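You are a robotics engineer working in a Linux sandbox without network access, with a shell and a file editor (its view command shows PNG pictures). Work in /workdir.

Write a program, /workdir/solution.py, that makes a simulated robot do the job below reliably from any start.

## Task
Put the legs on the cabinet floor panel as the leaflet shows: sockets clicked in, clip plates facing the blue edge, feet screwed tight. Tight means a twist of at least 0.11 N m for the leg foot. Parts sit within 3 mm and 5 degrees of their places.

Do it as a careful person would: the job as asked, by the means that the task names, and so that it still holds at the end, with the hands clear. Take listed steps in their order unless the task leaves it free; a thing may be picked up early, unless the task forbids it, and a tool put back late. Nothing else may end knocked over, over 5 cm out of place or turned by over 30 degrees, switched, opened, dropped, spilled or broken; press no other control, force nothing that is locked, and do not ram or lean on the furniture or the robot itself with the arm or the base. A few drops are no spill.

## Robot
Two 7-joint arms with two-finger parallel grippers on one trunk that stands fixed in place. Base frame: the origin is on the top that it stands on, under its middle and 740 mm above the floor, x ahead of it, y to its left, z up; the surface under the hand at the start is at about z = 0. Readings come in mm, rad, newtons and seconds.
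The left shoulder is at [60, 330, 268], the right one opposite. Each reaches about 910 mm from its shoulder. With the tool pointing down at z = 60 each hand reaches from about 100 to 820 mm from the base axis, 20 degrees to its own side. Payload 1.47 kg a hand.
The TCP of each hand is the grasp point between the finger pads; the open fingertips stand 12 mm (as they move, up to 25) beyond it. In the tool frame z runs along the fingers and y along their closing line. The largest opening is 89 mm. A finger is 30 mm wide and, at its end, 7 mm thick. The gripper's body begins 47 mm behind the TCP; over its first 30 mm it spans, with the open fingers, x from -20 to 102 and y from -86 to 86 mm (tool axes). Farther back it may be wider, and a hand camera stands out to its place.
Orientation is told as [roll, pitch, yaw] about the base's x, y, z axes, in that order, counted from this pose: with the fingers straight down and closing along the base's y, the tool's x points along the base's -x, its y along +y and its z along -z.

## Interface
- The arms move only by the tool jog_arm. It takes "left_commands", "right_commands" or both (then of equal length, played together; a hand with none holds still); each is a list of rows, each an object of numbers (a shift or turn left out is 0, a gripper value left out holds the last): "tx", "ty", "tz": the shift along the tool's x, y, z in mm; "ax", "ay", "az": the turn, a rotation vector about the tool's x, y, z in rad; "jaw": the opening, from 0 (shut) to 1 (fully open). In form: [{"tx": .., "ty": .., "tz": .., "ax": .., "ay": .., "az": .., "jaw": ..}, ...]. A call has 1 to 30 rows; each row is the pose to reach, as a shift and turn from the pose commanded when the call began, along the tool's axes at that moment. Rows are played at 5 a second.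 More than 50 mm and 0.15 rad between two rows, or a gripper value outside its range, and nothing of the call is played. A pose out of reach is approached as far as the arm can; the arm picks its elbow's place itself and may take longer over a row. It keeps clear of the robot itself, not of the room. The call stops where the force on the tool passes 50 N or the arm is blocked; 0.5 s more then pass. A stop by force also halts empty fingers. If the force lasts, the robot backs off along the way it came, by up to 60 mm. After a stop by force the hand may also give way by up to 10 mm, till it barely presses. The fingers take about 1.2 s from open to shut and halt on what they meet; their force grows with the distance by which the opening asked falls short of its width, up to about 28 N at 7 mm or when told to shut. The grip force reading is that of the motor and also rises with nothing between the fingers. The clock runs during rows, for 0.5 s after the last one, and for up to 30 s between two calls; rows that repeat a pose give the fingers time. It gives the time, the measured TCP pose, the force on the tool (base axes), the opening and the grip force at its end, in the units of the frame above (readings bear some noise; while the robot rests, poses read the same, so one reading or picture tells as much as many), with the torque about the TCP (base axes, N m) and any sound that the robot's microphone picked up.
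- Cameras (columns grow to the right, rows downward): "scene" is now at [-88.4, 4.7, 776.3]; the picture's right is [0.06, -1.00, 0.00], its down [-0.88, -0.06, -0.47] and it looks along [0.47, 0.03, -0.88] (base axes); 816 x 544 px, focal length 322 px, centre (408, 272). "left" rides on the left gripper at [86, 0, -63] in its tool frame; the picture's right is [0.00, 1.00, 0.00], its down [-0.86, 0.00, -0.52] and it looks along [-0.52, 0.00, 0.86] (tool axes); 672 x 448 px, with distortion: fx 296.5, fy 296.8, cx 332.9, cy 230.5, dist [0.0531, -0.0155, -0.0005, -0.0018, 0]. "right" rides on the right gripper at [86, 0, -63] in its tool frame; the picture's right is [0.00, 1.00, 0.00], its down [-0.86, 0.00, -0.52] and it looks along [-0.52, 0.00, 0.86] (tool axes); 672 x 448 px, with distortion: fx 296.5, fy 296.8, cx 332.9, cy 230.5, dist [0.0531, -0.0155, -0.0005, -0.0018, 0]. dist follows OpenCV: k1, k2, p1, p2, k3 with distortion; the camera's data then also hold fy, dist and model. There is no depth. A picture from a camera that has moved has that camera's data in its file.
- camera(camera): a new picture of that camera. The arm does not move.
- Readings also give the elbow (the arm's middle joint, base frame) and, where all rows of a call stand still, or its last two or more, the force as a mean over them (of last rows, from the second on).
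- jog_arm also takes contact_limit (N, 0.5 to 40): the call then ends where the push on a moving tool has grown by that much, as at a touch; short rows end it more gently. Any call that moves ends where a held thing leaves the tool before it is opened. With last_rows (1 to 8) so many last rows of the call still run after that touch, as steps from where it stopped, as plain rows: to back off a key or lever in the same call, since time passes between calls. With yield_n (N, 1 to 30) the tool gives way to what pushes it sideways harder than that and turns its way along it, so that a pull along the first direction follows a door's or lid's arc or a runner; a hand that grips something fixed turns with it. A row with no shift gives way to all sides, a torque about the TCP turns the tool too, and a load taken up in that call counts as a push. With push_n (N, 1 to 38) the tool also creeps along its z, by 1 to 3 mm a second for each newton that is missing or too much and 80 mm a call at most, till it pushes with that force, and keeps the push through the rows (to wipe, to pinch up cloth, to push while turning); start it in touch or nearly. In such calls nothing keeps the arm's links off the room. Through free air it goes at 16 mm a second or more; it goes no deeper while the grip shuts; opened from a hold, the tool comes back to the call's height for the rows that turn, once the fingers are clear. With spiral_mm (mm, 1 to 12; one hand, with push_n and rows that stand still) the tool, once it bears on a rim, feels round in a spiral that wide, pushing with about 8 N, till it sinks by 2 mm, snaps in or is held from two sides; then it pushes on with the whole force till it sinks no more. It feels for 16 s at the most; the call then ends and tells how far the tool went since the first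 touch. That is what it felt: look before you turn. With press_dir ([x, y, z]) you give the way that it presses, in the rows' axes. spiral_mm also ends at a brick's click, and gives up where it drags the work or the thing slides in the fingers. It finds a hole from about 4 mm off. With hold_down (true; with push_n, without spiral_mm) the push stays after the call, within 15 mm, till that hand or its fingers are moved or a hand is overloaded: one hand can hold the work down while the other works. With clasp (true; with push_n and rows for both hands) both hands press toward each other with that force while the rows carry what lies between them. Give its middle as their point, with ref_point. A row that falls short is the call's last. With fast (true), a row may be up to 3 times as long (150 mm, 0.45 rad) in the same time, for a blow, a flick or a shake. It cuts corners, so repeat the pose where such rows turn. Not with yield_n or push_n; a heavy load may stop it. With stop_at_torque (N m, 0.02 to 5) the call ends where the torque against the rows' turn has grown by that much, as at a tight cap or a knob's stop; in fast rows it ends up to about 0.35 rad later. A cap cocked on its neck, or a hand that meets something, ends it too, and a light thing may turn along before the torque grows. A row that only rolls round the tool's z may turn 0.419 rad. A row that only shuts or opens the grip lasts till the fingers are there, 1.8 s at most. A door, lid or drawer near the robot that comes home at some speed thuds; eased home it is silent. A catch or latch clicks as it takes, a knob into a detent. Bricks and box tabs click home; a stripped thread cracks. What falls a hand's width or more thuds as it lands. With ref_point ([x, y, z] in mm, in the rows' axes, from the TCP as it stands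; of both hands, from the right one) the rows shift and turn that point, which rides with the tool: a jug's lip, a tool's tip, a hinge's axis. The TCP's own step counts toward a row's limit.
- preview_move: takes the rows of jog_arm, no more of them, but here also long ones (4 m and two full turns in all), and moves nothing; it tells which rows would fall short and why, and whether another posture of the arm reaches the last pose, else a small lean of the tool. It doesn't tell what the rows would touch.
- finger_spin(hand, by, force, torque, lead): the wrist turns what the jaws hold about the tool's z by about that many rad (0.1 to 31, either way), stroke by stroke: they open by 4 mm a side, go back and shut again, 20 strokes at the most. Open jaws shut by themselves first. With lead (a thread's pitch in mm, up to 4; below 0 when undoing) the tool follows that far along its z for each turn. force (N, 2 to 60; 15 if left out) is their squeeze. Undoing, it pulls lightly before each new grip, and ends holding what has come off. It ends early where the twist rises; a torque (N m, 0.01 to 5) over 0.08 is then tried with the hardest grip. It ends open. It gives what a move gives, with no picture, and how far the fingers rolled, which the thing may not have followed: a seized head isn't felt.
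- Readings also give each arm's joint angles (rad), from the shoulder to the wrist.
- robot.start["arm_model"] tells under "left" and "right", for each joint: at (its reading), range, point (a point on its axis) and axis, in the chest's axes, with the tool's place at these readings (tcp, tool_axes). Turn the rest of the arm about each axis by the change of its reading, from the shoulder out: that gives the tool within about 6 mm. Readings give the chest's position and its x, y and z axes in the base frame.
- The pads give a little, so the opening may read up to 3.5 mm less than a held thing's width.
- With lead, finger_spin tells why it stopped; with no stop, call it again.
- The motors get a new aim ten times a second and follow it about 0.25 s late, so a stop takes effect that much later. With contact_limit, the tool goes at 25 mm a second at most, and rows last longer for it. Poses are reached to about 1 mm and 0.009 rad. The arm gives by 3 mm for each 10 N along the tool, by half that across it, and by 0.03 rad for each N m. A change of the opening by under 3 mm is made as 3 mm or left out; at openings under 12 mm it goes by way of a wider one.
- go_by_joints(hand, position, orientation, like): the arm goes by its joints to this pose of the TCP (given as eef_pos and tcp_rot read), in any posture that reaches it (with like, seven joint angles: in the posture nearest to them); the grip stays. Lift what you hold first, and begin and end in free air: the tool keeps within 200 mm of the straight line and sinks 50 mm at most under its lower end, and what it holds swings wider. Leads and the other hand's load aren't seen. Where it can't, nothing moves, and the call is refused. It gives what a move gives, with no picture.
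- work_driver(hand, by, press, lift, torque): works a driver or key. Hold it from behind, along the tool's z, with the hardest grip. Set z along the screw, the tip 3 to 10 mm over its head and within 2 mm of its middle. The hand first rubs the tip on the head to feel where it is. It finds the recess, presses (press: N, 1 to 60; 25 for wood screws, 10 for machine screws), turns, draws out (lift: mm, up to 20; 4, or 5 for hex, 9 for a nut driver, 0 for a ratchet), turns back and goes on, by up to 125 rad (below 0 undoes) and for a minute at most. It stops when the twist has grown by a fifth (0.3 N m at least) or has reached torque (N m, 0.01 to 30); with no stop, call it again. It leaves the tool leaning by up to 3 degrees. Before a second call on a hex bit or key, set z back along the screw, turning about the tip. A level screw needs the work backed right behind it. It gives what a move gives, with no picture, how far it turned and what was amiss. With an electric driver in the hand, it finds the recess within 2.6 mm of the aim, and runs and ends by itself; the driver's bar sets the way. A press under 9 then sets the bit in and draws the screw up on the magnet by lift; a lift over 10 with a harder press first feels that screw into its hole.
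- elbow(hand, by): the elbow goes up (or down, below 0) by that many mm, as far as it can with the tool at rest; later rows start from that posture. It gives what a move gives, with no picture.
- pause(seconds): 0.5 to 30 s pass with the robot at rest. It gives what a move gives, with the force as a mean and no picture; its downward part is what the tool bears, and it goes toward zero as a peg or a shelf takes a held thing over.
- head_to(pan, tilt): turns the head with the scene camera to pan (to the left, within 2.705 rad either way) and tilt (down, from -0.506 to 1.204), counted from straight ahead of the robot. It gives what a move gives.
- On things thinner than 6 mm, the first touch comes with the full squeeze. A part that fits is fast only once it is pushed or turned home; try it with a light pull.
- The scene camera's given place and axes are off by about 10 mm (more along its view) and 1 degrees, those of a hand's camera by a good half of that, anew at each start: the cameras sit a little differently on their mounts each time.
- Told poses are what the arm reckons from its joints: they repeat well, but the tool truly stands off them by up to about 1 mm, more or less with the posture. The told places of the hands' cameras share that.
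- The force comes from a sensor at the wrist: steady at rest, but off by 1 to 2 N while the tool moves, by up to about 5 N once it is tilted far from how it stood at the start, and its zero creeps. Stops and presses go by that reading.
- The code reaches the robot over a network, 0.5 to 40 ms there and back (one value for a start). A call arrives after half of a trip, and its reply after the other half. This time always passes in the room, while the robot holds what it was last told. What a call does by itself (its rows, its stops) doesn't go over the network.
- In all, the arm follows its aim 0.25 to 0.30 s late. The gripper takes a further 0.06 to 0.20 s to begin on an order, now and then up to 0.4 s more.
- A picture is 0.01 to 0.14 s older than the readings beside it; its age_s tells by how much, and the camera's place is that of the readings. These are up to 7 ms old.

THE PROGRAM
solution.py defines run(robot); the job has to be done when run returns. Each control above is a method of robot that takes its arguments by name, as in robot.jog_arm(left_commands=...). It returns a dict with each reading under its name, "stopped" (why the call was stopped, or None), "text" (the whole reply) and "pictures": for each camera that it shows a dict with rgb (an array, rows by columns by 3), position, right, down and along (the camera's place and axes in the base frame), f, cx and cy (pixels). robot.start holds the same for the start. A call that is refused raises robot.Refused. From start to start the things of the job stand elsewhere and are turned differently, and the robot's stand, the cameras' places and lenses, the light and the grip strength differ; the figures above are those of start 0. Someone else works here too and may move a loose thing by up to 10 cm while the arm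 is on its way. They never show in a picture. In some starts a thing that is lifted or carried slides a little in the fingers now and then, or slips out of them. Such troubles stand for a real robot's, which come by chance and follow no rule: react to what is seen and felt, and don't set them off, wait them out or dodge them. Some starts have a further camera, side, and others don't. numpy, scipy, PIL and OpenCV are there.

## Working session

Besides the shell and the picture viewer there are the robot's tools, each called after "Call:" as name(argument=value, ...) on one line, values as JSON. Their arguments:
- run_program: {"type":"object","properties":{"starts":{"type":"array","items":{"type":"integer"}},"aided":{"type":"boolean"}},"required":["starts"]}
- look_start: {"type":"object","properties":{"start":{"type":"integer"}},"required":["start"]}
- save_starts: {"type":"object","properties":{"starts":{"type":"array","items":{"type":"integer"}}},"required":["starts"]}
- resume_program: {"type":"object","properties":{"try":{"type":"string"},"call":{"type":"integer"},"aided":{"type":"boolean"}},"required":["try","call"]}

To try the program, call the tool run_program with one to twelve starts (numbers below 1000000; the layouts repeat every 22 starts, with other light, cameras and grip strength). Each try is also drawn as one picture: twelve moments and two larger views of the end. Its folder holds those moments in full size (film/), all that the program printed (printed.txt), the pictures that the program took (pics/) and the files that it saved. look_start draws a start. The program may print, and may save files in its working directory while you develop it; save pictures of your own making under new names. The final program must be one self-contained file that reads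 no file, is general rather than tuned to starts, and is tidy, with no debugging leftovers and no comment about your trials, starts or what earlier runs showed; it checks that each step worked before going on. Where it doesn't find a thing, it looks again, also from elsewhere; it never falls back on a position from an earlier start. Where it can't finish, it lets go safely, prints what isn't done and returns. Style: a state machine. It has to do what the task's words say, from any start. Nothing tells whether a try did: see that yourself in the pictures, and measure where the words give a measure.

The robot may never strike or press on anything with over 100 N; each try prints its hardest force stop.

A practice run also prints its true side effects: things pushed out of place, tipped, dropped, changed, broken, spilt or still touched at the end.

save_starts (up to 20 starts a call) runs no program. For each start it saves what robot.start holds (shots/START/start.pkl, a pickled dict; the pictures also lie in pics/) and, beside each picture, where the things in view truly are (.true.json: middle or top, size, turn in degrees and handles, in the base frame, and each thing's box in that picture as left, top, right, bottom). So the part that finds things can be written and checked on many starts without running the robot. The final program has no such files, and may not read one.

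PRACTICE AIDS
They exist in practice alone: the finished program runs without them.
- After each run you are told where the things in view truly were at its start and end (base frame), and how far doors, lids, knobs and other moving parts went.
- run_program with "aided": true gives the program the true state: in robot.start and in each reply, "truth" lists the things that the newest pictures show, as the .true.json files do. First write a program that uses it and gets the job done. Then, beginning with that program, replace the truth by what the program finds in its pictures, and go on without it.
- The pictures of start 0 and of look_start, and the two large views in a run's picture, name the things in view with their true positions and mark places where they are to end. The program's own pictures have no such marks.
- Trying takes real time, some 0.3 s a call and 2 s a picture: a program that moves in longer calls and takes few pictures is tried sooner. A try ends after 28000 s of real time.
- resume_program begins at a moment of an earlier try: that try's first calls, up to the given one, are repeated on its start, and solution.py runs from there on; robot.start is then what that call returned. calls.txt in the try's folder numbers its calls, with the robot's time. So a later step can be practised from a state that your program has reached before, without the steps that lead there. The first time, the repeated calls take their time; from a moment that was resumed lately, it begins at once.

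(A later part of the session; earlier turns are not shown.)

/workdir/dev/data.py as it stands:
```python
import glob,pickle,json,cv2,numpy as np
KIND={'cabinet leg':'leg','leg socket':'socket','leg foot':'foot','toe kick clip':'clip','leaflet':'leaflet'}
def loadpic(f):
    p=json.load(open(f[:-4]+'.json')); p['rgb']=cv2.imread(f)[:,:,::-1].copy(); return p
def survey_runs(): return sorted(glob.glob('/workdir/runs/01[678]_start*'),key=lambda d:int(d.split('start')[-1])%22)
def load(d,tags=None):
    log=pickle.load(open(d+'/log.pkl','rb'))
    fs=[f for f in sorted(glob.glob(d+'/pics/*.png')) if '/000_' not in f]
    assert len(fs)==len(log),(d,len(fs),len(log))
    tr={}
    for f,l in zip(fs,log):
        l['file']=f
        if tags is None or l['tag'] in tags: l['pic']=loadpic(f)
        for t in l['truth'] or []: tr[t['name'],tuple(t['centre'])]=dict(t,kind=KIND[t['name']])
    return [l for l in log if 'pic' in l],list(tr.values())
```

```bash
cd /workdir && cat src/c_view.py src/d_panel.py src/e_find.py
```

```text
# ------------------------------------------------------------------------------------ pictures

@dataclass
class Eye:
    """What has been learnt about one hand camera."""
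    mount: np.ndarray = field(default_factory=lambda: np.zeros(6))   # shift and turn from the told place
    gain: np.ndarray = field(default_factory=lambda: np.full(3, 1 / 150))   # brings the panel to PANEL_COLOUR


PANEL_COLOUR = np.array([1.17, 1.04, 0.82])


def ramp(values, low, high):
    return np.clip((values - low) / (high - low), 0, 1)


def sample(image, pixels, outside=0.0):
    return map_coordinates(image, [pixels[..., 1], pixels[..., 0]], order=1, cval=outside)


def paint(mask, pixels, value=1):
    """Fill the convex hull of the pixels."""
    hull = cv2.convexHull(np.round(np.clip(pixels, -4000, 4000) * 16).astype(np.int32))
    cv2.fillConvexPoly(mask, hull, value, shift=4)


class View:
    """A picture of a hand camera with its geometry and its colour classes."""

    def __init__(self, picture, eye, tool, opening):
        self.rgb, self.eye, self.tool, self.opening = picture["rgb"], eye, tool, opening
        u, _, v = np.linalg.svd(np.array([picture["right"], picture["down"], picture["along"]]).T)
        self.told = frame(picture["position"], u @ v)
        self.focal = np.array([picture["f"], picture.get("fy", picture["f"])])
        self.middle = np.array([picture["cx"], picture["cy"]]) - 0.5
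        self.lens = picture.get("dist", (0, 0, 0, 0, 0))
        self.refresh()

    def aim(self, mount):
        pose = self.told @ frame(mount[:3], turn(mount[3:6]))
        self.centre, self.axes = pose[:3, 3], pose[:3, :3]
        return self

    def refresh(self):
        """Take over the eye's present calibration."""
        self.aim(self.eye.mount)
        image = cv2.GaussianBlur(self.rgb.astype(np.float32), (0, 0), 0.6) * self.eye.gain.astype(np.float32)
        self.bright = image.mean(2)
        self.warm = image[..., 0] - image[..., 2]
        self.wood = ramp(cv2.GaussianBlur(self.warm, (0, 0), 0.6) / np.maximum(self.bright, 0.34), 0.2, 0.28)
        weight = cv2.blur(self.wood, (81, 81)) + 0.03
        tone = self.bright * weight / (cv2.blur(self.wood * np.minimum(self.bright, 0.65), (81, 81)) + 0.03 * 0.55)
        self.light = (1 - self.wood) * ramp(tone, 0.6, 0.8)
        self.dark = (1 - self.wood) * (1 - ramp(tone, 0.8, 1.05))
        self.fingers = self.cover([apply(self.tool, piece) for piece in finger_pieces(self.opening)], 4)

    def distort(self, plane):
        k1, k2, p1, p2, k3 = self.lens
        x, y = plane[..., 0], plane[..., 1]
        rr = np.minimum(x * x + y * y, 2.6)
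        scale = 1 + rr * (k1 + rr * (k2 + rr * k3))
        return np.stack([x * scale + 2 * p1 * x * y + p2 * (rr + 2 * x * x),
                         y * scale + p1 * (rr + 2 * y * y) + 2 * p2 * x * y], -1)

    def project(self, points):
        local = (points - self.centre) @ self.axes
        return self.distort(local[..., :2] / np.maximum(local[..., 2:], 1)) * self.focal + self.middle

    def on_level(self, pixels, height):
        """Where the rays of these pixels meet a level plane."""
        bent = (pixels - self.middle) / self.focal
        plane = bent.copy()
        for _ in range(5):
            plane += bent - self.distort(plane)
        rays = np.concatenate([plane, np.ones_like(plane[..., :1])], -1) @ self.axes.T
        return self.centre + rays * (height - self.centre[2]) / np.minimum(rays[..., 2:], -1e-3)

    def cover(self, pieces, margin=0):
        """Mask of the pixels that these convex pieces cover."""
        mask = np.zeros(self.bright.shape, np.uint8)
        for piece in pieces:
            ahead = piece[(piece - self.centre) @ self.axes[:, 2] > 15]
            if len(ahead) > 2:
                paint(mask, self.project(ahead))
        return cv2.dilate(mask, np.ones((2 * margin + 1,) * 2, np.uint8)) if margin else mask

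    def shows(self, pixels, hidden=None):
        """Which of the pixels lie in the picture and are not hidden."""
        rows, columns = self.bright.shape
        u, v = np.round(pixels[..., 0]).astype(int), np.round(pixels[..., 1]).astype(int)
        inside = (u >= 4) & (u < columns - 4) & (v >= 4) & (v < rows - 4)
        hidden = self.fingers if hidden is None else hidden
        return inside & (hidden[np.clip(v, 0, rows - 1), np.clip(u, 0, columns - 1)] == 0)

    def find_edges(self, image, pixels, normals, reach):
        """For each pixel, the offset along its normal at which the image rises most, and that rise."""
        steps = np.arange(-reach - 1, reach + 1.01, 0.5)
        along = np.stack([-normals[:, 1], normals[:, 0]], 1)[:, None]
        line = pixels[:, None] + normals[:, None] * steps[:, None]
        profile = sum(sample(image, line + along * k) for k in (-1, 0, 1)) / 3
        rise, steps = profile[:, 4:] - profile[:, :-4], steps[2:-2]
        peak = (rise * (1 - 0.4 * (steps / reach) ** 2)).argmax(1)
        top = rise[np.arange(len(peak)), peak]
        weight = np.clip(rise - 0.7 * top[:, None], 0, None) * (np.abs(steps - steps[peak, None]) < 2.1)
        offsets = (weight * steps).sum(1) / np.maximum(weight.sum(1), 1e-9)
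        return offsets, np.where((peak > 0) & (peak < len(steps) - 1), top, 0.0)


class Grid:
    """A square patch of the table top, cut into cells."""

    def __init__(self, middle, half, cell):
        steps = np.arange(-half, half + cell / 2, cell)
        self.cell = cell
        self.points = np.stack(np.meshgrid(middle[0] + steps, middle[1] + steps, [0.0], indexing="ij"), -1)[:, :, 0]

    def read(self, view, image, height, hidden=None):
        """The image as it lies on a level plane, and where it is seen."""
        pixels = view.project(self.points + UP * height).astype(np.float32)
        return cv2.remap(image, pixels, None, cv2.INTER_LINEAR), view.shows(pixels, hidden).astype(np.float32)


# ----------------------------------------------------------------------------------- the panel

def search_panel(views):
    """Rough pose of the bright wooden rectangle in these views, and how well it stands out."""
    grid = Grid((350, 0), 500, 5)
    total, seen = 0, 1e-3
    for view in views:
        table = np.median(view.bright[view.wood > 0.5]) if (view.wood > 0.5).any() else 1.0
        value, shown = grid.read(view, view.wood * ramp(view.bright / min(table, 0.62), 1.0, 1.5), PANEL_TOP)
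        total, seen = total + value * shown, seen + shown
    shade = ((total - 0.45 * seen) / np.maximum(seen, 1)).astype(np.float32)
    offsets = Grid((0, 0), 290, 5).points
    best = (-1.0, None)
    for yaw in np.arange(-90, 90, 2) * DEG:
        beyond = (np.abs(offsets @ rot_z(yaw))[..., :2] - PANEL_HALF).max(-1)
        inside, around = beyond < 0, (beyond > 0) & (beyond < 40)
        score = cv2.filter2D(shade, -1, inside / inside.sum() - around / around.sum(), borderType=cv2.BORDER_CONSTANT)
        cell = np.unravel_index(score.argmax(), score.shape)
        if score[cell] > best[0]:
            best = (score[cell], frame(grid.points[cell], rot_z(yaw)))
    return best[1], best[0]


def panel_outline():
    """Points on the holes' rims and the panel's edges, their normals into the wood, and which are edges."""
    points = [circle(HOLE_RADIUS, PANEL_TOP, 32) + (*hole, 0) for hole in HOLES]
    normals = [circle(1, 0, 32)] * 4
    long_side = np.linspace(-190, 190, 36)
    short_side = np.r_[np.linspace(-132, -36, 12), np.linspace(36, 132, 12)]
    for sign in (-1, 1):
        points += [block([sign * PANEL_HALF[0]], long_side, [PANEL_TOP]), block(short_side, [sign * PANEL_HALF[1]], [PANEL_TOP])]
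        normals += [np.tile([-sign, 0, 0], (36, 1)), np.tile([0, -sign, 0], (24, 1))]
    points = np.vstack(points)
    return points, np.vstack(normals), np.arange(len(points)) >= 4 * 32


PANEL_POINTS, PANEL_NORMALS, PANEL_EDGE = panel_outline()


def match_panel(view, panel, reach, hidden=None):
    """Indices of the outline points that the view shows, the pixels found for them, and their normals."""
    points, inward = apply(panel, PANEL_POINTS), PANEL_NORMALS @ panel[:3, :3].T
    pixels = view.project(points)
    along = unit(view.project(points + np.cross(UP, inward)) - pixels)
    normals = np.stack([-along[:, 1], along[:, 0]], 1)
    normals *= np.sign(((view.project(points + inward) - pixels) * normals).sum(1))[:, None]
    side_face_seen = PANEL_EDGE & (((view.centre - points) * inward).sum(1) < -10)
    use = np.flatnonzero(view.shows(pixels, hidden) & ~side_face_seen & (np.linalg.norm(points - view.centre, axis=1) < 640))
    offsets, rise = view.find_edges(view.bright, pixels[use], normals[use], reach)
    good = rise > 0.04
    return use[good], (pixels[use] + normals[use] * offsets[:, None])[good], normals[use][good]


def calibrate(views, panel):
    """Fit the panel's pose and the cameras' mounts to the panel's outline.

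    Gives the panel's pose and the share of the outline points found that agree with the fit."""
    eyes = list({id(view.eye): view.eye for view in views}.values())
    slots = [3 + 6 * [id(eye) for eye in eyes].index(id(view.eye)) for view in views]
    values = np.concatenate([panel[:2, 3], [yaw_of(panel)]] + [eye.mount for eye in eyes])
    spread = np.tile([6, 6, 6, 0.012, 0.012, 0.012], len(eyes))

    def pose_of(v):
        return frame((v[0], v[1], 0), rot_z(v[2]))

    def misses(v, matches):
        points = apply(pose_of(v), PANEL_POINTS)
        return np.concatenate([((view.aim(v[slot:slot + 6]).project(points[use]) - found) * normals).sum(1)
                               for view, slot, (use, found, normals) in zip(views, slots, matches)] + [v[3:] / spread])

    for reach in (16, 10, 5, 3, 2.5):
        matches = [match_panel(view.aim(values[slot:slot + 6]), pose_of(values), reach) for view, slot in zip(views, slots)]
        fit = least_squares(misses, values, args=(matches,), loss="cauchy", f_scale=reach / 6, x_scale="jac", max_nfev=10)
        values = fit.x
    for index, eye in enumerate(eyes):
        eye.mount = values[3 + 6 * index:9 + 6 * index]
    panel = pose_of(values)
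    spots = apply(panel, block(np.linspace(-100, 100, 12), np.linspace(-100, 100, 12), [PANEL_TOP]))
    for eye in eyes:
        colours = []
        for view in (view for view in views if view.eye is eye):
            pixels = view.aim(eye.mount).project(spots)
            u, v = np.round(pixels[view.shows(pixels)]).astype(int).T
            colours.append(view.rgb[v, u])
        if len(np.vstack(colours)) > 30:
            eye.gain = PANEL_COLOUR / np.vstack(colours).mean(0)
    for view in views:
        view.refresh()
    return panel, np.mean(np.abs(fit.fun) < 1)


def refit_panel(view, panel, near, hidden):
    """The panel's pose as this one view shows it, true above all close to the given point."""
    spread, values = np.array([1.5, 1.5, 0.25, 0.003]), np.zeros(4)

    def pose_of(v):
        return frame(near + v[:3], rot_z(v[3])) @ frame(-near) @ panel

    def misses(v, use, found, normals):
        points = apply(pose_of(v), PANEL_POINTS[use])
        weight = 0.4 / np.hypot(1, np.linalg.norm(points - near, axis=1) / 90)
        return np.r_[((view.project(points) - found) * normals).sum(1) * weight, 0.3 * v / spread]

    for reach in (5, 2.5):
        values = least_squares(misses, values, args=match_panel(view, pose_of(values), reach, hidden),
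                               loss="cauchy", f_scale=reach / 10, x_scale=spread, max_nfev=10).x
    return pose_of(values)


def face_blue_edge(views, panel):
    """The panel's pose, turned if need be so that the blue edge, with FRONT printed along it, lies at -x."""
    ink = {}
    for sign in (-1, 1):
        strip = apply(panel, block(sign * np.arange(102, 132), np.arange(-40, 40), [PANEL_TOP]))
        shares = []
        for view in views:
            pixels = view.project(strip)
            if view.shows(pixels).mean() > 0.9:
                values = sample(view.bright, pixels[view.shows(pixels)])
                shares.append(np.mean(values < 0.7 * np.percentile(values, 80)))
        ink[sign] = np.median(shares) if shares else 0.0
    return panel if ink[-1] >= ink[1] else panel @ frame(axes=rot_z(np.pi))
# ------------------------------------------------------------------------------- finding parts

def outline(view, pieces, pose, hidden):
    """Points on the silhouette of these pieces, with their pixels and outward normals."""
    points, normals, hulls = [], [], []
    for piece in pieces:
        pixels = view.project(apply(pose, piece))
        order = cv2.convexHull(pixels.astype(np.float32), returnPoints=False)[:, 0]
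        sides = np.roll(pixels[order], -1, 0) - pixels[order]
        outward = unit(sides[:, ::-1] * (1, -1))
        hulls.append((outward, (outward * pixels[order]).sum(1)))
        lengths = np.r_[0, np.cumsum(np.linalg.norm(sides, axis=1))]
        at = np.interp(np.arange(1, lengths[-1], max(2.5, lengths[-1] / 150)), lengths, np.arange(len(lengths)))
        side, share = at.astype(int), (at % 1)[:, None]
        points.append(piece[order[side]] * (1 - share) + piece[np.roll(order, -1)[side]] * share)
        normals.append(outward[side])
    points, normals = np.vstack(points), np.vstack(normals)
    pixels = view.project(apply(pose, points))
    free = np.all([((pixels + normals * step) @ outward.T - levels).max(1) > 0
                   for outward, levels in hulls for step in (0.5, 2.5)], 0)
    shown = free & view.shows(pixels, hidden)
    return points[shown], pixels[shown], normals[shown], shown.sum() / max(free.sum(), 1)


def fit_outline(view, pieces, image, pose, pivot, spread, hidden, reaches):
    """Move a pose till the silhouette lies on the edges where the image rises outward.

    The pose shifts and turns in the pivot frame; spread tells how far it may be off along each of
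    the six freedoms. Gives the pose, the share of the outline that lies on an edge, and the share shown."""
    spread, values, local = np.array(spread, float), np.zeros(6), inverse(pivot) @ pose

    def moved(v):
        return pivot @ frame(v[:3] * spread[:3], turn(v[3:] * spread[3:])) @ local

    for reach in reaches:
        points, pixels, normals, shown = outline(view, pieces, moved(values), hidden)
        if len(points) < 12:
            return pose, 0.0, shown
        offsets, rise = view.find_edges(image, pixels, normals, reach)
        strength = ramp(rise, 0.02, max(0.05, 0.6 * np.median(rise)))
        found = (pixels * normals).sum(1) + offsets

        def misses(v):
            return (view.project(apply(moved(v), points)) * normals).sum(1) - found

        miss = misses(values)
        slopes = np.stack([(misses(values + 0.01 * step) - miss) / 0.01 for step in np.eye(6)], 1)
        change = np.zeros(6)
        for scale in reach * np.array([1, 0.5, 0.25, 0.2, 0.2]):
            weight = 0.5 * strength / (1 + ((miss + slopes @ change) / scale) ** 2)
            change = -np.linalg.solve((slopes.T * weight) @ slopes + np.eye(6), slopes.T @ (weight * miss) + values)
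        values = values + change
    return moved(values), np.mean(strength * ramp(-np.abs(misses(values)), -1.6, -0.8)), shown


def fit_part(view, kind, pose, pivot, spread, hidden, reaches=(8, 5, 3, 2.5)):
    """Fit a part's pose; its score is high where its outline lies on edges, with no wood inside."""
    image = view.warm + kind.darkness * view.bright
    pose, agreement, shown = fit_outline(view, kind.pieces, image, pose, pivot, spread, hidden, reaches)
    not_wood = mean_at(view, 1 - view.wood, apply(pose, kind.inner), hidden)
    return Part(kind, pose, agreement * not_wood * ramp(shown, 0.2, 0.45),
                np.linalg.norm(pose[:3, 3] - view.centre) / max(shown, 0.05))


def best_fit(fits):
    return max(fits, key=lambda part: part.score)


def mean_at(view, image, points, hidden):
    """The image's mean at these sets of points; it shrinks where few of a set are shown."""
    pixels = view.project(points)
    shown = view.shows(pixels, hidden)
    return (sample(image, pixels) * shown).sum(-1) / np.maximum(shown.sum(-1), 0.35 * shown.shape[-1])


def right_tone(view, kind, marks, hidden):
    return ramp(mean_at(view, view.dark if kind.darkness > 0 else view.light, marks, hidden), 0.4, 0.8)


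def likeness(view, kind, places, axes, hidden):
    """How well the colours agree with a part of this kind at each of these places."""
    not_wood = mean_at(view, 1 - view.wood, places[:, None] + kind.inner @ axes.T, hidden)
    return not_wood * right_tone(view, kind, places[:, None] + kind.marks @ axes.T, hidden)


def propose(view, kind, spots, hidden):
    """Poses, standing on some of these spots, at which the colours agree with the kind."""
    if kind is CLIP:
        spots = spots[mean_at(view, view.light, spots[:, None] + circle(22, 19, 12), hidden) > 0.4]
        spots = spots[mean_at(view, view.light, spots[:, None] + circle(5, 10, 5), hidden) < 0.4]
        yaws = np.arange(0, 360, 10) * DEG
    else:
        spots = spots[mean_at(view, 1 - view.wood, spots[:, None] + kind.inner[::7], hidden) > 0.6]
        yaws = [0.0]
    if not len(spots):
        return []
    scores = np.stack([likeness(view, kind, spots, rot_z(yaw), hidden) for yaw in yaws], 1)
    best, poses = scores.max(1), []
    while best.max() > (0.5 if kind is CLIP else 0.7) and len(poses) < 12:
        index = best.argmax()
        near = np.linalg.norm(spots - spots[index], axis=1) < 18
        poses.append(frame(spots[near & (best > best[index] - 0.02)].mean(0), rot_z(yaws[scores[index].argmax()])))
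        best[near] = 0
    return poses


def fit_standing(view, kind, pose, hidden):
    """Fit a part that stands on the table or the panel."""
    return fit_part(view, kind, pose, pose, (8, 8, 0, 0, 0, 0.3 if kind in (LEG, CLIP) else 0), hidden)


def find_parts(view, spots, hidden):
    """The parts that this view shows standing on any of the spots."""
    guesses = [fit_standing(view, kind, pose, hidden) for kind in KINDS for pose in propose(view, kind, spots, hidden)]
    for part in guesses:
        part.score *= right_tone(view, part.kind, apply(part.pose, part.kind.marks), hidden)
    parts, taken = [], np.zeros(hidden.shape, np.uint8)
    for part in sorted(guesses, key=lambda part: -part.score):
        cover = view.cover(part.pieces())
        if part.score > 0.5 and (cover & taken).sum() < 0.5 * cover.sum():
            parts.append(part)
            taken |= cover
    return parts


def square_yaw(view, pose, hidden):
    """The pose of a socket, turned so that its axes run along the sides of its square hole."""
    patch = block(np.arange(9, 17.1, 0.5), np.linspace(-9, 9, 13), (SOCKET.height,))
    pixels = view.project(np.stack([apply(pose, patch @ rot_z(yaw).T) for yaw in np.arange(360) * DEG]))
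    shade = np.log(sample(view.bright, pixels) + 0.05).reshape(360, -1, 13)
    shown = view.shows(pixels, hidden).reshape(360, -1, 13)
    steps = (np.diff(shade, axis=1) * shown[:, 1:] * shown[:, :-1]).mean(2)
    score = (steps ** 2).sum(1).reshape(4, 90).sum(0)
    near = score.argmax() + np.arange(-10, 11)
    weight = np.clip(score[near % 90] - 0.85 * score.max(), 0, None) + 1e-9
    return pose @ frame(axes=rot_z(weight @ near / weight.sum() * DEG))
```

```bash
cd /workdir && cat src/f_room.py src/g_body.py src/i_plan.py
```

```text
# ------------------------------------------------------------------------------------ the room

SHOULDER = {"left": np.array([60.0, 330.0, 268.0]), "right": np.array([60.0, -330.0, 268.0])}
BESIDE_TABLE = 30     # the hand stays this close to the table unless it is above ROOM_HEIGHT
ROOM_HEIGHT = 290
MAST = [rings((54, 0), (54, 85)), block((-160, 72), (-27, 27), (80, 108)),
        np.vstack([circle(20, 108, 8) + (-6, 0, 0), circle(20, 700, 8) + (-185, 0, 0)])]
ARM_FEET = [piece + (*shoulder[:2], 0) for shoulder in SHOULDER.values()
            for piece in (rings((65, 0), (65, 14)), rings((48, 0), (48, 300)), block((-105, 0), (-28, 28), (10, 70)))]


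def find_leaflet(views, panel):
    """Pose of the leaflet that stands behind the panel, or None."""
    along, back = np.linspace(-200, 200, 9), np.linspace(-85, 10, 4)
    paper = np.vstack([block((-94,), along, (5,)), block(back, (-206, 206), (0,))])
    wood = np.vstack([block((-102,), along, (0,)), block(back, (-215, 215), (0,))])
    places = block(np.arange(225, 330, 4), np.arange(-110, 111, 4), (0,))
    best = (0.3, None)
    for yaw in np.arange(-9, 9.1, 1.5) * DEG:
        shares = []
        for points in (paper, wood):
            total, seen = 0, 1e-3
            for view in views:
                pixels = view.project(apply(panel, places[:, None] + points @ rot_z(yaw).T))
                total, seen = total + sample(view.wood, pixels) * view.shows(pixels), seen + view.shows(pixels)
            shares.append((total / seen).mean(1))
        scores = shares[1] - shares[0]
        if scores.max() > best[0]:
            best = (scores.max(), panel @ frame(places[scores.argmax()], rot_z(yaw)))
    return best[1]


def find_table(views, panel):
    """Corners of the rectangle of wood that the panel lies on."""
    grid = Grid((350, 0), 900, 6)
    total, seen = 0, 1e-3
    for view in views:
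        value, shown = grid.read(view, view.wood, 0)
        shown *= np.linalg.norm(grid.points - view.centre, axis=-1) < 750
        total, seen = total + value * shown, seen + shown
    wood = cv2.morphologyEx((total > 0.6 * seen).astype(np.uint8), cv2.MORPH_OPEN, np.ones((7, 7), np.uint8))
    labels = cv2.connectedComponents(wood)[1]
    top = labels == labels.flat[np.linalg.norm(grid.points - panel[:3, 3], axis=-1).argmin()]
    return cv2.boxPoints(cv2.minAreaRect(grid.points[top][:, :2].astype(np.float32)))


class Room:
    """What is known of the table and of everything on it."""

    def __init__(self, panel, leaflet, table):
        self.panel, self.parts = panel, []
        self.rim = ConvexHull(table).equations
        self.standing = MAST + ARM_FEET + [apply(panel, clamp) for clamp in CLAMPS]
        if leaflet is not None:
            self.standing.append(apply(leaflet, LEAFLET))
        board = apply(panel, block(PANEL_HALF[0] * np.array([-1, 1]), PANEL_HALF[1] * np.array([-1, 1]), (0, PANEL_TOP)))
        self.fixed = [Solid(corners) for corners in self.standing + [board]]
        spots = Grid(table.mean(0), 900, 4).points.reshape(-1, 3)
        self.spots = spots[self.beyond_rim(spots) < -12]
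        self.spots[:, 2] = self.level(self.spots)

    def beyond_rim(self, points):
        return (points[..., :2] @ self.rim[:, :2].T + self.rim[:, 2]).max(-1)

    def level(self, points):
        """Height of the surface under the points."""
        return PANEL_TOP * (np.abs(apply(inverse(self.panel), points)[..., :2]) < PANEL_HALF).all(-1)

    def gaps(self, points, skip=()):
        """Distances of the points from everything but the arms and the parts to skip."""
        beside_table = np.maximum(BESIDE_TABLE - self.beyond_rim(points), points[..., 2] - ROOM_HEIGHT)
        return np.min([points[..., 2], beside_table] + [solid.gaps(points) for solid in self.fixed]
                      + [part.gaps(points) for part in self.parts if part not in skip], 0)

    def canopy(self):
        """The height to keep above on the way, as a loose thing may have been moved."""
        return (LEG.height if self.loose(LEG) else FOOT.height + PANEL_TOP) - 10

    def hole(self, index):
        return self.panel @ frame((*HOLES[index], 0))

    def fitted(self, kind, hole):
        return next((part for part in self.parts if part.kind is kind and part.hole == hole), None)

    def stack(self, hole):
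        return [part for part in self.parts if part.hole == hole]

    def hidden(self, view, but=None):
        """Mask of the pixels that show the fingers, the fixed things or fitted parts."""
        pieces = list(self.standing)
        for part in (part for part in self.parts if part.hole is not None and part is not but):
            # A clip is hidden only by what stands above it.
            level = CLIP.seat + CLIP.height if but and but.kind is CLIP and but.hole == part.hole else 0
            pieces += [np.maximum(piece, (-np.inf, -np.inf, level)) for piece in part.pieces()
                       if piece[:, 2].max() > level]
        return view.fingers | view.cover(pieces, 3)

    def loose(self, kind=None):
        return [part for part in self.parts if part.hole is None and kind in (None, part.kind)]

    def take_in(self, view, hidden):
        """Bring the list of loose parts up to date with a view."""
        sight = 1.7 * view.centre[2]
        spots = self.spots[np.linalg.norm(self.spots - view.centre, axis=1) < sight]
        found = find_parts(view, spots[view.shows(view.project(spots), view.fingers * 0)], hidden)
        found = [part for part in found if self.beyond_rim(part.middle()) < -10]
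        for part in self.loose():
            pixels = view.project(apply(part.pose, part.kind.inner))
            shown = view.shows(pixels, hidden)
            near = np.linalg.norm(part.middle() - view.centre) < sight
            if near and shown.mean() > 0.7 and sample(view.wood, pixels[shown]).mean() > 0.6:
                self.parts.remove(part)
        for part in found:
            same = [old for old in self.loose() if flat_distance(old.middle(), part.middle()) < 30]
            if not same:
                self.parts.append(part)
            elif (part.score / part.seen_from > same[0].score / same[0].seen_from
                  or part.score > 0.75 and part.kind is same[0].kind and flat_distance(same[0].middle(), part.middle()) > 8):
                vars(same[0]).update(vars(part))
        return found


# -------------------------------------------------------------------------- the arms' geometry

MIRROR = {"left": np.array([-1.0, 1, -1, 1, -1, 1, -1]), "right": np.ones(7)}
OUTWARD = {"left": 1, "right": -1}
JOINT_LOW = np.array([-2.9, -1.2, -2.9, 0.15, -2.9, -0.5, -2.9])
JOINT_HIGH = np.array([2.9, 1.9, 2.9, 3.14, 2.9, 2.9, 2.9])
UPPER_ARM, FOREARM, WRIST = np.array([[52.5, 0, 293], [-77.5, 0, 342.5], [-76, 0, 246.8]])
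FULL_OPENING = 89.0
FLANGE_TURN = np.diag([-1.0, -1.0, 1.0])


def link_axes(hand, joints):
    """Axes of the shoulder, the upper arm, the forearm, the wrist and the tool."""
    q = joints * MIRROR[hand]
    upper = rot_z(q[0]) @ rot_y(q[1]) @ rot_z(q[2])
    fore = upper @ rot_y(q[3])
    wrist = fore @ rot_z(q[4]) @ rot_y(q[5])
    return rot_z(q[0]), upper, fore, wrist, wrist @ rot_z(q[6]) @ FLANGE_TURN


def tool_pose(hand, joints):
    _, upper, fore, wrist, tool = link_axes(hand, joints)
    return frame(SHOULDER[hand] + upper @ UPPER_ARM + fore @ FOREARM + wrist @ WRIST, tool)


def posture(hand, pose):
    """The joint angles with the least twist of the arm that reach the pose, or None."""
    reach, flange = pose[:3, 3] - SHOULDER[hand], pose[:3, :3] @ FLANGE_TURN
    lengths = np.linalg.norm(UPPER_ARM), np.linalg.norm(FOREARM)
    best = (0.8, None)
    for swing in np.array([0, 4, -4, 8, -8, 14, -14, 20, -20, 28, -28, 36, -36, 46, -46]) * DEG:
        q7 = wrap(np.pi - heading(flange.T @ reach) + swing)
        wrist = flange @ rot_z(-q7)
        span = wrist.T @ reach - WRIST
        bend = (span @ span - lengths[0] ** 2 - lengths[1] ** 2) / (2 * lengths[0] * lengths[1])
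        if abs(bend) > 1:
            continue
        q4 = np.arctan2(UPPER_ARM[0], UPPER_ARM[2]) - np.arctan2(FOREARM[0], FOREARM[2]) + np.arccos(bend)
        rise = (rot_y(-q4) @ UPPER_ARM + FOREARM)[2] / np.hypot(span[0], span[2])
        if abs(rise) > 1:
            continue
        for sign in (1, -1):
            q6 = wrap(sign * np.arccos(rise) - np.arctan2(span[0], span[2]))
            q5 = wrap(heading(rot_y(-q4) @ UPPER_ARM + FOREARM) - heading(rot_y(q6) @ span))
            upper = wrist @ rot_y(-q6) @ rot_z(-q5) @ rot_y(-q4)
            lean = 1 if upper[2, 0] < 0 else -1
            q = np.array([heading(lean * upper[:, 2]), lean * np.arccos(np.clip(upper[2, 2], -1, 1)),
                          np.arctan2(lean * upper[2, 1], -lean * upper[2, 0]), q4, q5, q6, q7])
            if (q > JOINT_LOW).all() and (q < JOINT_HIGH).all() and q[2] ** 2 + q5 ** 2 < best[0]:
                best = (q[2] ** 2 + q5 ** 2, q * MIRROR[hand])
        if best[0] < 1e-3:
            break
    return best[1]


def balls(centres, radius):
    return np.c_[centres, np.full(len(centres), radius)]


@cache
def hand_balls(opening):
    """Balls (x, y, z, radius) that fill the gripper, in the tool frame; the bulky parts have some slack."""
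    pad, tip = opening / 2, finger_reach(opening)
    sides = np.array([-1, 1])
    elbow = np.array([46 + 0.35 * opening, tip - 73 - 0.08 * opening])
    link = np.linspace((pad + 9, tip - 44), elbow, 4)
    return np.vstack([balls(block((-11.5, -4, 4, 11.5), sides * (pad + 3.5), (tip - 3.5,)), 3.6),
                      balls(block((-9, 0, 9), sides * (pad + 7), tip - np.array([15, 25, 35])), 7.5),
                      *[balls(block((-7, 7), sides * y, (z,)), 12) for y, z in link],
                      balls(block((0,), (-40, -14, 14, 40), (-72,)), 26),
                      balls(block((0,), (-25, 25), (-105, -130)), 37),
                      balls(block((0,), (0,), (-165, -200, -235)), 46),
                      balls([[94, 0, -80], [66, 0, -104], [-40, 0, -100]], 28)])


def arm_balls(hand, joints):
    """Balls that fill the arm: first the column and the shoulder (6), then the upper arm (4), then the rest."""
    shoulder, upper, fore, wrist, _ = link_axes(hand, joints)
    root = SHOULDER[hand]
    elbow = root + upper @ UPPER_ARM
    knee, end = elbow + fore @ (FOREARM * (1, 0, 0.2)), elbow + fore @ FOREARM
    inner = root - 62 * OUTWARD[hand] * shoulder[:, 1]
    outward = OUTWARD[hand] * np.array([[-20.0], [20], [60]])
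    return np.vstack([balls(np.linspace(root - 230 * UP, root, 5), 48), balls([inner], 50),
                      balls(np.linspace(inner, elbow, 6)[1:5], 55), balls(elbow + outward * fore[:, 1], 55),
                      balls(np.linspace(knee, end, 5)[:4], 52), balls(end + 0.7 * outward * wrist[:, 1], 50)])


def placed(pose, spheres):
    return np.c_[apply(pose, spheres[:, :3]), spheres[:, 3]]


def ball_gap(first, second):
    return (np.linalg.norm(first[:, None, :3] - second[:, :3], axis=-1) - first[:, 3:] - second[:, 3]).min()


def tool_axes(camera_heading, lean=0.0):
    """Fingers down with the camera toward this heading; a lean above 0 tips the camera's side down."""
    return rot_z(camera_heading + np.pi) @ TOOL_DOWN @ rot_y(-lean)


def station(hand, outward, radius, height, lean=0.0):
    """A pose at this heading and distance from the arm's foot, with the camera on the far side."""
    angle = outward * OUTWARD[hand]
    return frame(SHOULDER[hand] * (1, 1, 0) + rot_z(angle) @ (radius, 0, height), tool_axes(angle, lean))


def parking(hand):
    return station(hand, 30 * DEG, 270, 350)


def lookout(hand, outward, radius=330):
    """A pose from which the camera looks straight down."""
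    return station(hand, outward, radius, 400, -28 * DEG)


@cache
def parked_balls(hand):
    pose = parking(hand)
    return np.vstack([arm_balls(hand, posture(hand, pose)), placed(pose, hand_balls(FULL_OPENING))])


# --------------------------------------------------------------------------- grips and places

HOVER = 100.0         # how far behind its grip the hand first looks at a part
HOVER_AT_PLACE = 75.0
PLATE_WIDTH = 50.0
STROKE_STEP = 7.5 * DEG
LEANS = np.array([0, 20, -20, 30, -30, 40, -40]) * DEG


@dataclass
class Grip:
    """A way of gripping a part; the pose is the tool's, in the part's frame."""
    kind: Kind
    pose: np.ndarray
    width: float
    lean: float
    drawback: float = 0.0
    opening: float = 0.0
    room: float = 0.0


def backed(pose, distance):
    return pose @ frame((0, 0, -distance))


def grip_from_above(kind, closing, lean=0.0, middle=0.0, width=None):
    """The two grips that close along this heading, around a point that far from the part's axis."""
    width = width or kind.width
    tips = max(kind.tips, (17.5 if kind is SOCKET else 3.5) + 15 * abs(np.sin(lean)))
    place = rot_z(closing) @ (middle, 0, tips)
    drawback = 8 * abs(lean) + 3 * (width != kind.width) + (15 * abs(np.cos(closing)) if width == CLIP.width else 0)
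    poses = [backed(frame(place, tool_axes(closing + side, lean)), finger_reach(width)) for side in (QUARTER, -QUARTER)]
    return [Grip(kind, pose, width, lean, drawback) for pose in poses]


def grips_across(kind, leans):
    """Grips across an upright part, with which it can be set into its place."""
    closings = QUARTER + np.arange(-16, 17, 8) * DEG if kind is CLIP else np.arange(0, 180, 10) * DEG
    return [grip for closing in closings for lean in leans for grip in grip_from_above(kind, closing, lean)]


def any_grips(kind):
    """All grips on an upright part; a clip can also be taken lengthwise, or by its wall with one finger inside."""
    ways = grips_across(kind, LEANS)
    if kind is CLIP:
        ways += [grip for lean in LEANS for grip in grip_from_above(kind, 0, lean, 7, 56)]
        walls = [(0, 24, 22)] + [(side * angle * DEG, 18.6, 11) for side in (1, -1) for angle in (70, 80, 90)]
        ways += [grip for closing, middle, width in walls for grip in grip_from_above(kind, closing, 0, middle, width)]
    return ways


def awkwardness(arm, pose):
    """A cost for the turn of the camera toward the arm's own shoulder."""
    return 1.5 * abs(wrap(yaw_of(pose) - heading(pose[:3, 3] - SHOULDER[arm.hand])))


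def lift_way(pose):
    raised = shifted(pose, UP * 25)
    return line(pose, raised, 13) + line(raised, backed(raised, HOVER - 25), 25)


def clearing_distance(part, grip):
    """How far behind the grip the open fingertips are still above the part."""
    tips = apply(part.pose @ grip.pose, (0, 0, finger_reach(grip.opening)))[2]
    top = np.vstack(part.pieces())[:, 2].max()
    return (top + 10 - tips) / np.cos(grip.lean) + 15 * abs(np.tan(grip.lean))


def grip_is_free(arm, part, grip):
    pose = part.pose @ grip.pose
    load = Part(part.kind, inverse(grip.pose))
    return (arm.gaps([pose] + line(pose, backed(pose, HOVER), 20), grip.opening, [part]).min() > 1.5
            and arm.gaps(lift_way(pose)[1:], grip.width, [part], load).min() > 1.5)


def best_grip(arm, part, ways, suits=lambda grip: True):
    """Of these grips, the one with the most room around it that the arm can make and that suits, or None."""
    if arm.distance(part.pose) > 850:
        return None
    options = []
    for width in {grip.width for grip in ways}:
        alike = [grip for grip in ways if grip.width == width]
        for slack in (14, 7):
            gaps = arm.hand_gaps([part.pose @ grip.pose for grip in alike], width + slack, [part])
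            options += [replace(grip, opening=width + slack, room=min(gap, 10) + slack / 2)
                        for grip, gap in zip(alike, gaps) if gap > 1.5]
    options.sort(key=lambda grip: awkwardness(arm, part.pose @ grip.pose) + grip.drawback - grip.room)
    return next((grip for grip in options if posture(arm.hand, part.pose @ grip.pose) is not None
                 and grip_is_free(arm, part, grip) and suits(grip)), None)


def seat_pose(room, kind, hole):
    """Where a part belongs; a leg lies square with its socket and a clip's plate faces the blue edge."""
    if kind is LEG:
        return shifted(room.fitted(SOCKET, hole).pose, UP * (LEG.seat - SOCKET.seat))
    return room.hole(hole) @ frame(UP * kind.seat, rot_z(np.pi))


def best_turn(arm, load, hole):
    """The turn about its axis with which the arm can best set the load into its place, or None."""
    kind, room = load.kind, arm.room
    options = []
    for angle in {CLIP: [0.0], FOOT: np.arange(12) * 30 * DEG}.get(kind, np.arange(4) * QUARTER):
        home = seat_pose(room, kind, hole) @ frame(axes=rot_z(angle)) @ inverse(load.pose)
        way = line(shifted(home, UP * (kind.rim - kind.seat + HOVER_AT_PLACE)), home, 30)
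        gap = arm.gaps(way, kind.width + 12, room.stack(hole)).min()
        if gap > 3:
            off_panel = flat_distance(apply(home, (86, 0, 0)), room.panel[:3, 3])
            options.append((awkwardness(arm, home) + off_panel / 15 - min(gap, 25), angle))
    return min(options)[1] if options else None


def servers(arms, kind, hole):
    """The arms that can set a part into this place, each with its lean; upright hands if there are any."""
    for lean in (0, 30 * DEG, 40 * DEG, 20 * DEG):
        loads = [Part(kind, inverse(grip.pose)) for closing in np.array([90, 74, 106] if kind is CLIP else [0, 30, 60]) * DEG
                 for grip in grip_from_above(kind, closing, lean)]
        able = [(arm, lean) for arm in arms if any(best_turn(arm, load, hole) is not None for load in loads)]
        if able:
            return able
    return []


def direct_way(openings, parts):
    """The first way of taking one of the parts straight to a place: arm, part, grip and hole; or None."""
    for hole, arm, lean in openings:
        for part in parts:
            grip = best_grip(arm, part, grips_across(part.kind, [lean]),
                             lambda grip: best_turn(arm, Part(part.kind, inverse(grip.pose)), hole) is not None)
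            if grip:
                return arm, part, grip, hole
    return None


def relay_way(arms, parts):
    """The first way of taking one of the parts at all, to put it down where it is easier to take; or None."""
    for part in parts:
        for arm in sorted(arms, key=lambda arm: arm.distance(part.pose)):
            grip = best_grip(arm, part, any_grips(part.kind))
            if grip:
                return arm, part, grip, None
    return None


def lowest_level(arm, home):
    """How low the TCP may go in setting the load into its place; with a clip, the leg may meet the palm first."""
    poses = [shifted(home, UP * rise) for rise in range(-2, 30)]
    free = arm.hand_gaps(poses, arm.opening()) > 0.5 if arm.load.kind is CLIP else [True]
    return poses[np.argmax(free)][2, 3]


def stroke_range(arm, turned, opening, hole):
    """The angles between which the hand can turn about a leg; turned(angle, rise) gives its pose."""
    def limit(step):
        angle = 0.0
        while abs(angle) < 150 * DEG and arm.gaps([turned(angle + step, rise) for rise in (0, 10)], opening,
                                                  arm.room.stack(hole)).min() > 4:
            angle += step
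        return angle

    first, last = limit(STROKE_STEP), limit(-STROKE_STEP)
    first = min(first, max(90 * DEG, last + 180 * DEG))
    return first, max(last, first - 180 * DEG)


def plate_grip(arm, clip, seat):
    """The tool's pose, in a fitted clip's frame, for turning it into its seat by the ends of its plate; or None."""
    for lean in np.array([0, 10, 20, 30, 40]) * DEG:
        for side in (1, -1):
            tips = (42 - 15 * lean, 0, 6 + 15 * np.sin(lean))
            grip = backed(frame(tips, tool_axes(QUARTER * (1 - side), side * lean)), finger_reach(PLATE_WIDTH))
            stops = [backed(clip @ grip, HOVER), clip @ grip, seat @ grip, backed(seat @ grip, HOVER)]
            way = [pose for start, goal in zip(stops, stops[1:]) for pose in line(start, goal, 20)]
            if arm.gaps(way, PLATE_WIDTH + 14, [part for part in arm.room.parts if part.kind is CLIP]).min() > 1:
                return grip
    return None


def best_rest(arm, load, openings):
    """A free pose on the panel where the arm can put its load down, if possible to be taken on from there; or None."""
    room, free = arm.room, []
    for place in sorted(block((0, -40, 35, -85), (0, -45, 45, -80, 80), (PANEL_TOP,)), key=np.linalg.norm):
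        rests = [room.panel @ frame(place, rot_z(angle)) for angle in np.arange(0, 360, 15) * DEG]
        if any(part.gaps(rests[0][None, :3, 3] + UP * 10)[0] < 50 for part in room.parts):
            continue
        for rest in sorted(rests, key=lambda rest: awkwardness(arm, rest @ inverse(load.pose))):
            home = rest @ inverse(load.pose)
            if arm.gaps([home] + lift_way(home), arm.width + 16).min() > 2:
                free.append(rest)
                if len(free) < 60 and direct_way(openings, [Part(load.kind, rest)]):
                    return rest
                if load.kind is not CLIP:
                    break
    return free[0] if free else None
```

```bash
cd /workdir && cat dev/t14.py; echo -----; cat dev/t17.py; echo ----; cat dev/sv.py; echo ---; cat dev/rv.py; python3 -c "import pyflakes" ; ls dev
```

```text
from sv import *
C=pickle.load(open('cal.pkl','rb')); R=data.survey_runs(); K={k.name:k for k in S.KINDS}
try: W=pickle.load(open('world.pkl','rb'))
except Exception:
    W=[]
    for d in R:
        L,T=data.load(d,['top0','top35','top-35','park']); eyes={h:S.Eye(*C[d]['eyes'][h]) for h in S.HANDS}; V=views(L,eyes); P=C[d]['panel']
        W.append((P,S.find_leaflet(V,P),S.find_table(V,P),T))
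    pickle.dump(W,open('world.pkl','wb'))
class Fake:
    class Refused(Exception): pass
    def __init__(s):
        s.start={'stopped':None}; s.p={}; s.rows=0
        for h in S.HANDS: s.set(h,S.parking(h)); s.start[h+'_opening']=89.
    def set(s,h,p):
        s.p[h]=p; q=S.posture(h,p); q=s.start[h+'_joint angles'] if q is None else q
        s.start.update({h+'_eef_pos':p[:3,3],h+'_tcp_rot':S.Rotation.from_matrix(p[:3,:3]@S.TOOL_DOWN).as_euler('xyz'),h+'_joint angles':q})
    def jog_arm(s,**k):
        h=[h for h in S.HANDS if h+'_commands' in k][0]; p0=s.p[h]; last=np.zeros(6); assert len(k[h+'_commands'])<=30
        for r in k[h+'_commands']:
            v=np.array([r.get(n,0) for n in('tx','ty','tz','ax','ay','az')]); assert np.linalg.norm((v-last)[:3])<=50 and np.linalg.norm((v-last)[3:])<=.15,(v,last); last=v
            s.set(h,p0@S.frame(v[:3],S.turn(v[3:]))); s.rows+=1
            if 'jaw' in r: s.start[h+'_opening']=r['jaw']*89
        return s.start
    def go_by_joints(s,hand,position,orientation,like): s.set(hand,S.tool_pose(hand,np.array(like))); return s.start
def sim(k,verbose=False):
    P,lf,tb,T=W[k]; room=S.Room(P,lf,tb); room.parts=[S.Part(K[t['kind']],truth_pose(t)) for t in T if t['kind']!='leaflet']
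    rb=Fake(); J=S.Job(rb); J.room=room
    for a in J.arms: a.room=room
    out=[]; t0=time.time()
    for it in range(30):
        st=J.choose()
        if st.__name__!='pick': out.append(st.__name__); break
        arm,part,g=J.arm,J.part,J.grip; tag=f"{arm.hand[0]}{part.kind.name[0].upper()}"
        try:
            arm.grip(g.opening); pose=part.pose@g.pose; arm.travel(S.backed(pose,S.HOVER)); arm.move(pose); arm.grip(g.width); room.parts.remove(part); arm.load=S.Part(part.kind,S.inverse(g.pose)); arm.width=g.width; arm.go(S.lift_way(pose))
            if J.hole is None:
                rest=S.best_rest(arm,arm.load,J.openings); arm.travel(S.lift_way(rest@g.pose)[-1]); arm.load=None; room.parts.append(S.Part(part.kind,rest)); tag+=f"~{g.lean/S.DEG:.0f}w{g.width:.0f}"
            else:
                a=S.best_turn(arm,arm.load,J.hole); seat=S.seat_pose(room,part.kind,J.hole)@S.frame(axes=S.rot_z(a)); arm.travel(S.shifted(seat,S.UP*(part.kind.rim-part.kind.seat+S.HOVER_AT_PLACE))@g.pose)
                arm.load=None; room.parts.append(S.Part(part.kind,seat,hole=J.hole)); tag+=str(J.hole)+(f'/{g.lean/S.DEG:.0f}' if g.lean else '')
            if g.room<12: tag+=f"({g.room-(g.opening-g.width)/2:.0f}/{g.opening-g.width:.0f})"
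        except S.Setback as e: out.append(tag+str(part.pose[:2,3].round())+str(e)); break
        out.append(tag)
    print(k,' '.join(out),f'rows {rb.rows} {time.time()-t0:.0f}s',[(p.kind.name,p.pose[:2,3].round().tolist()) for p in room.loose() if p.kind is J.open_steps()[0][0]] if J.open_steps() else '',flush=True)
    return J
if __name__=='__main__':
    for k in [int(a) for a in sys.argv[1:]] or range(22): sim(k)
-----
from t14 import *
def why(arm,pose,opening,skip=(),load=None):
    q=S.posture(arm.hand,pose)
    if q is None: return 'noIK'
    other=S.parked_balls('left' if arm.hand=='right' else 'right')
    A,H=S.arm_balls(arm.hand,q),S.placed(pose,S.hand_balls(opening))
    return f"p{pose[:3,3].round()} q7 {q[6]:.1f} hand {arm.hand_gaps([pose],opening,skip,load)[0]:.0f} arm {(arm.room.gaps(A[9:,:3])-A[9:,3]).min():.0f} other {S.ball_gap(np.vstack([H,A]),other):.0f} self {S.ball_gap(H,A[:10]):.0f}"
old=S.Arm.travel
def travel(self,goal):
    try: old(self,goal)
    except S.Setback:
        start,op=self.pose(),self.opening(); print(' start',why(self,start,op,load=self.load)); print(' goal',why(self,goal,op,load=self.load))
        raise
S.Arm.travel=travel
if __name__=='__main__':
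    for k in [int(a) for a in sys.argv[1:]]: sim(k)
----
import sys,glob,types,time,numpy as np,cv2,pickle
sys.path.insert(0,'/workdir/dev')
import data
np.set_printoptions(suppress=True,linewidth=200,precision=2)
S=types.ModuleType('S'); sys.modules['S']=S
exec(compile(''.join(open(f).read() for f in sorted(glob.glob('/workdir/src/*.py'))),'solution.py','exec'),S.__dict__)
def tool(st,h): return S.frame(st[h+'_eef_pos'],S.Rotation.from_euler('xyz',st[h+'_tcp_rot']).as_matrix()@S.TOOL_DOWN)
def views(L,eyes):
    out=[]
    for l in L:
        h=l['hand']; v=S.View(l['pic'],eyes[h],tool(l['st'],h),l['st'][h+'_opening']); v.tag=l['tag']; v.hand=h; v.file=l['file']; out.append(v)
    return out
def truth_pose(t):
    yaw=(t['yaw']-(90 if t['kind']=='clip' else 0))*S.DEG; K={k.name:k for k in S.KINDS}[t['kind']]
    return S.frame((t['centre'][0],t['centre'][1],t['foot_top_z'][0]),S.rot_z(yaw))@S.frame((-7.5 if t['kind']=='clip' else 0,0,0))
---
"""Rebuild the views of a try from views.pkl and pics/."""
from sv import *
K={k.name:k for k in S.KINDS}
def run_dir(tag): return glob.glob(f'/workdir/runs/{tag}')[0]
class Try:
    def __init__(s,tag):
        s.d=run_dir(tag); s.log=pickle.load(open(s.d+'/views.pkl','rb'))
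        fs=[f for f in sorted(glob.glob(s.d+'/pics/*.png'),key=lambda f:int(f.split('/')[-1].split('_')[0])) if '/000_' not in f and 'scene' not in f]
        assert len(fs)==len(s.log),(len(fs),len(s.log))
        for f,l in zip(fs,s.log): l['file']=f
        s.by={l['n']:l for l in s.log}
    def view(s,n,final=False):
        l=s.by[n]; m=[x for x in s.log if x['hand']==l['hand']][-1] if final else l
        v=S.View(data.loadpic(l['file']),S.Eye(m['mount'].copy(),m['gain'].copy()),l['tool'],l['opening']); v.l=l; return v
    def room(s,n):
        l=s.by[n]; r=S.Room.__new__(S.Room); r.panel=l['panel']; r.standing=l['standing']; r.rim=l['rim']
        r.parts=[S.Part(K[p[0]],p[1],p[3],300,p[2]) for p in l['parts']]
        spots=S.Grid((350,0),900,4).points.reshape(-1,3); r.spots=spots[r.beyond_rim(spots)<-12]; r.spots[:,2]=r.level(r.spots)
        board=S.apply(r.panel,S.block((-140,140),(-200,200),(0,19))); r.fixed=[S.Solid(c) for c in r.standing+[board]]
        return r
def draw(v,kind,pose,hid,w=110,size=440,gamma=.6):
    pts,px,n,sh=S.outline(v,kind.pieces,pose,hid); c=v.project(S.apply(pose,[0,0,kind.height/2])).astype(int); x0,y0=np.clip(c-w,0,np.array([672,448])-2*w)
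    im=cv2.resize((255*(v.rgb[y0:y0+2*w,x0:x0+2*w,::-1]/255.)**gamma).astype(np.uint8),(size,size),interpolation=cv2.INTER_CUBIC); s=size/2/w
    for p in px: cv2.circle(im,tuple((((p-[x0,y0]+.5)*s-.5)*16).astype(int).tolist()),14,(0,255,0),-1,cv2.LINE_AA,4)
    return im
def label(im,t):
    cv2.putText(im,t,(4,16),0,.5,(0,0,0),3); cv2.putText(im,t,(4,16),0,.5,(255,255,255),1); return im
def sheet(ims,name,cols=4):
    ims=ims+[ims[0]*0]*(-len(ims)%cols)
    cv2.imwrite(f'/workdir/view/{name}.png',np.vstack([np.hstack(ims[i:i+cols]) for i in range(0,len(ims),cols)]))
a.txt
b.txt
base.py
cal.pkl
cal0.npy
cam.py
data.py
debug.py
kin.py
maps.py
mk.sh
mont.py
rv.py
sheet.py
sv.py
t1.py
t10.py
t11.py
t12.py
t13.py
t14.py
t15.py
t16.py
t17.py
t18.py
t19.py
t2.py
t20.py
t3.py
t30.py
t31.py
t32.py
t33.py
t34.py
t35.py
t36.py
t4.py
t5.py
t6.py
t7.py
t8.py
t9.py
truth.py
world.pkl
x1.py
x30.pyTraceback (most recent call last):
  File "<string>", line 1, in <module>
    import pyflakes
ModuleNotFoundError: No module named 'pyflakes'
```

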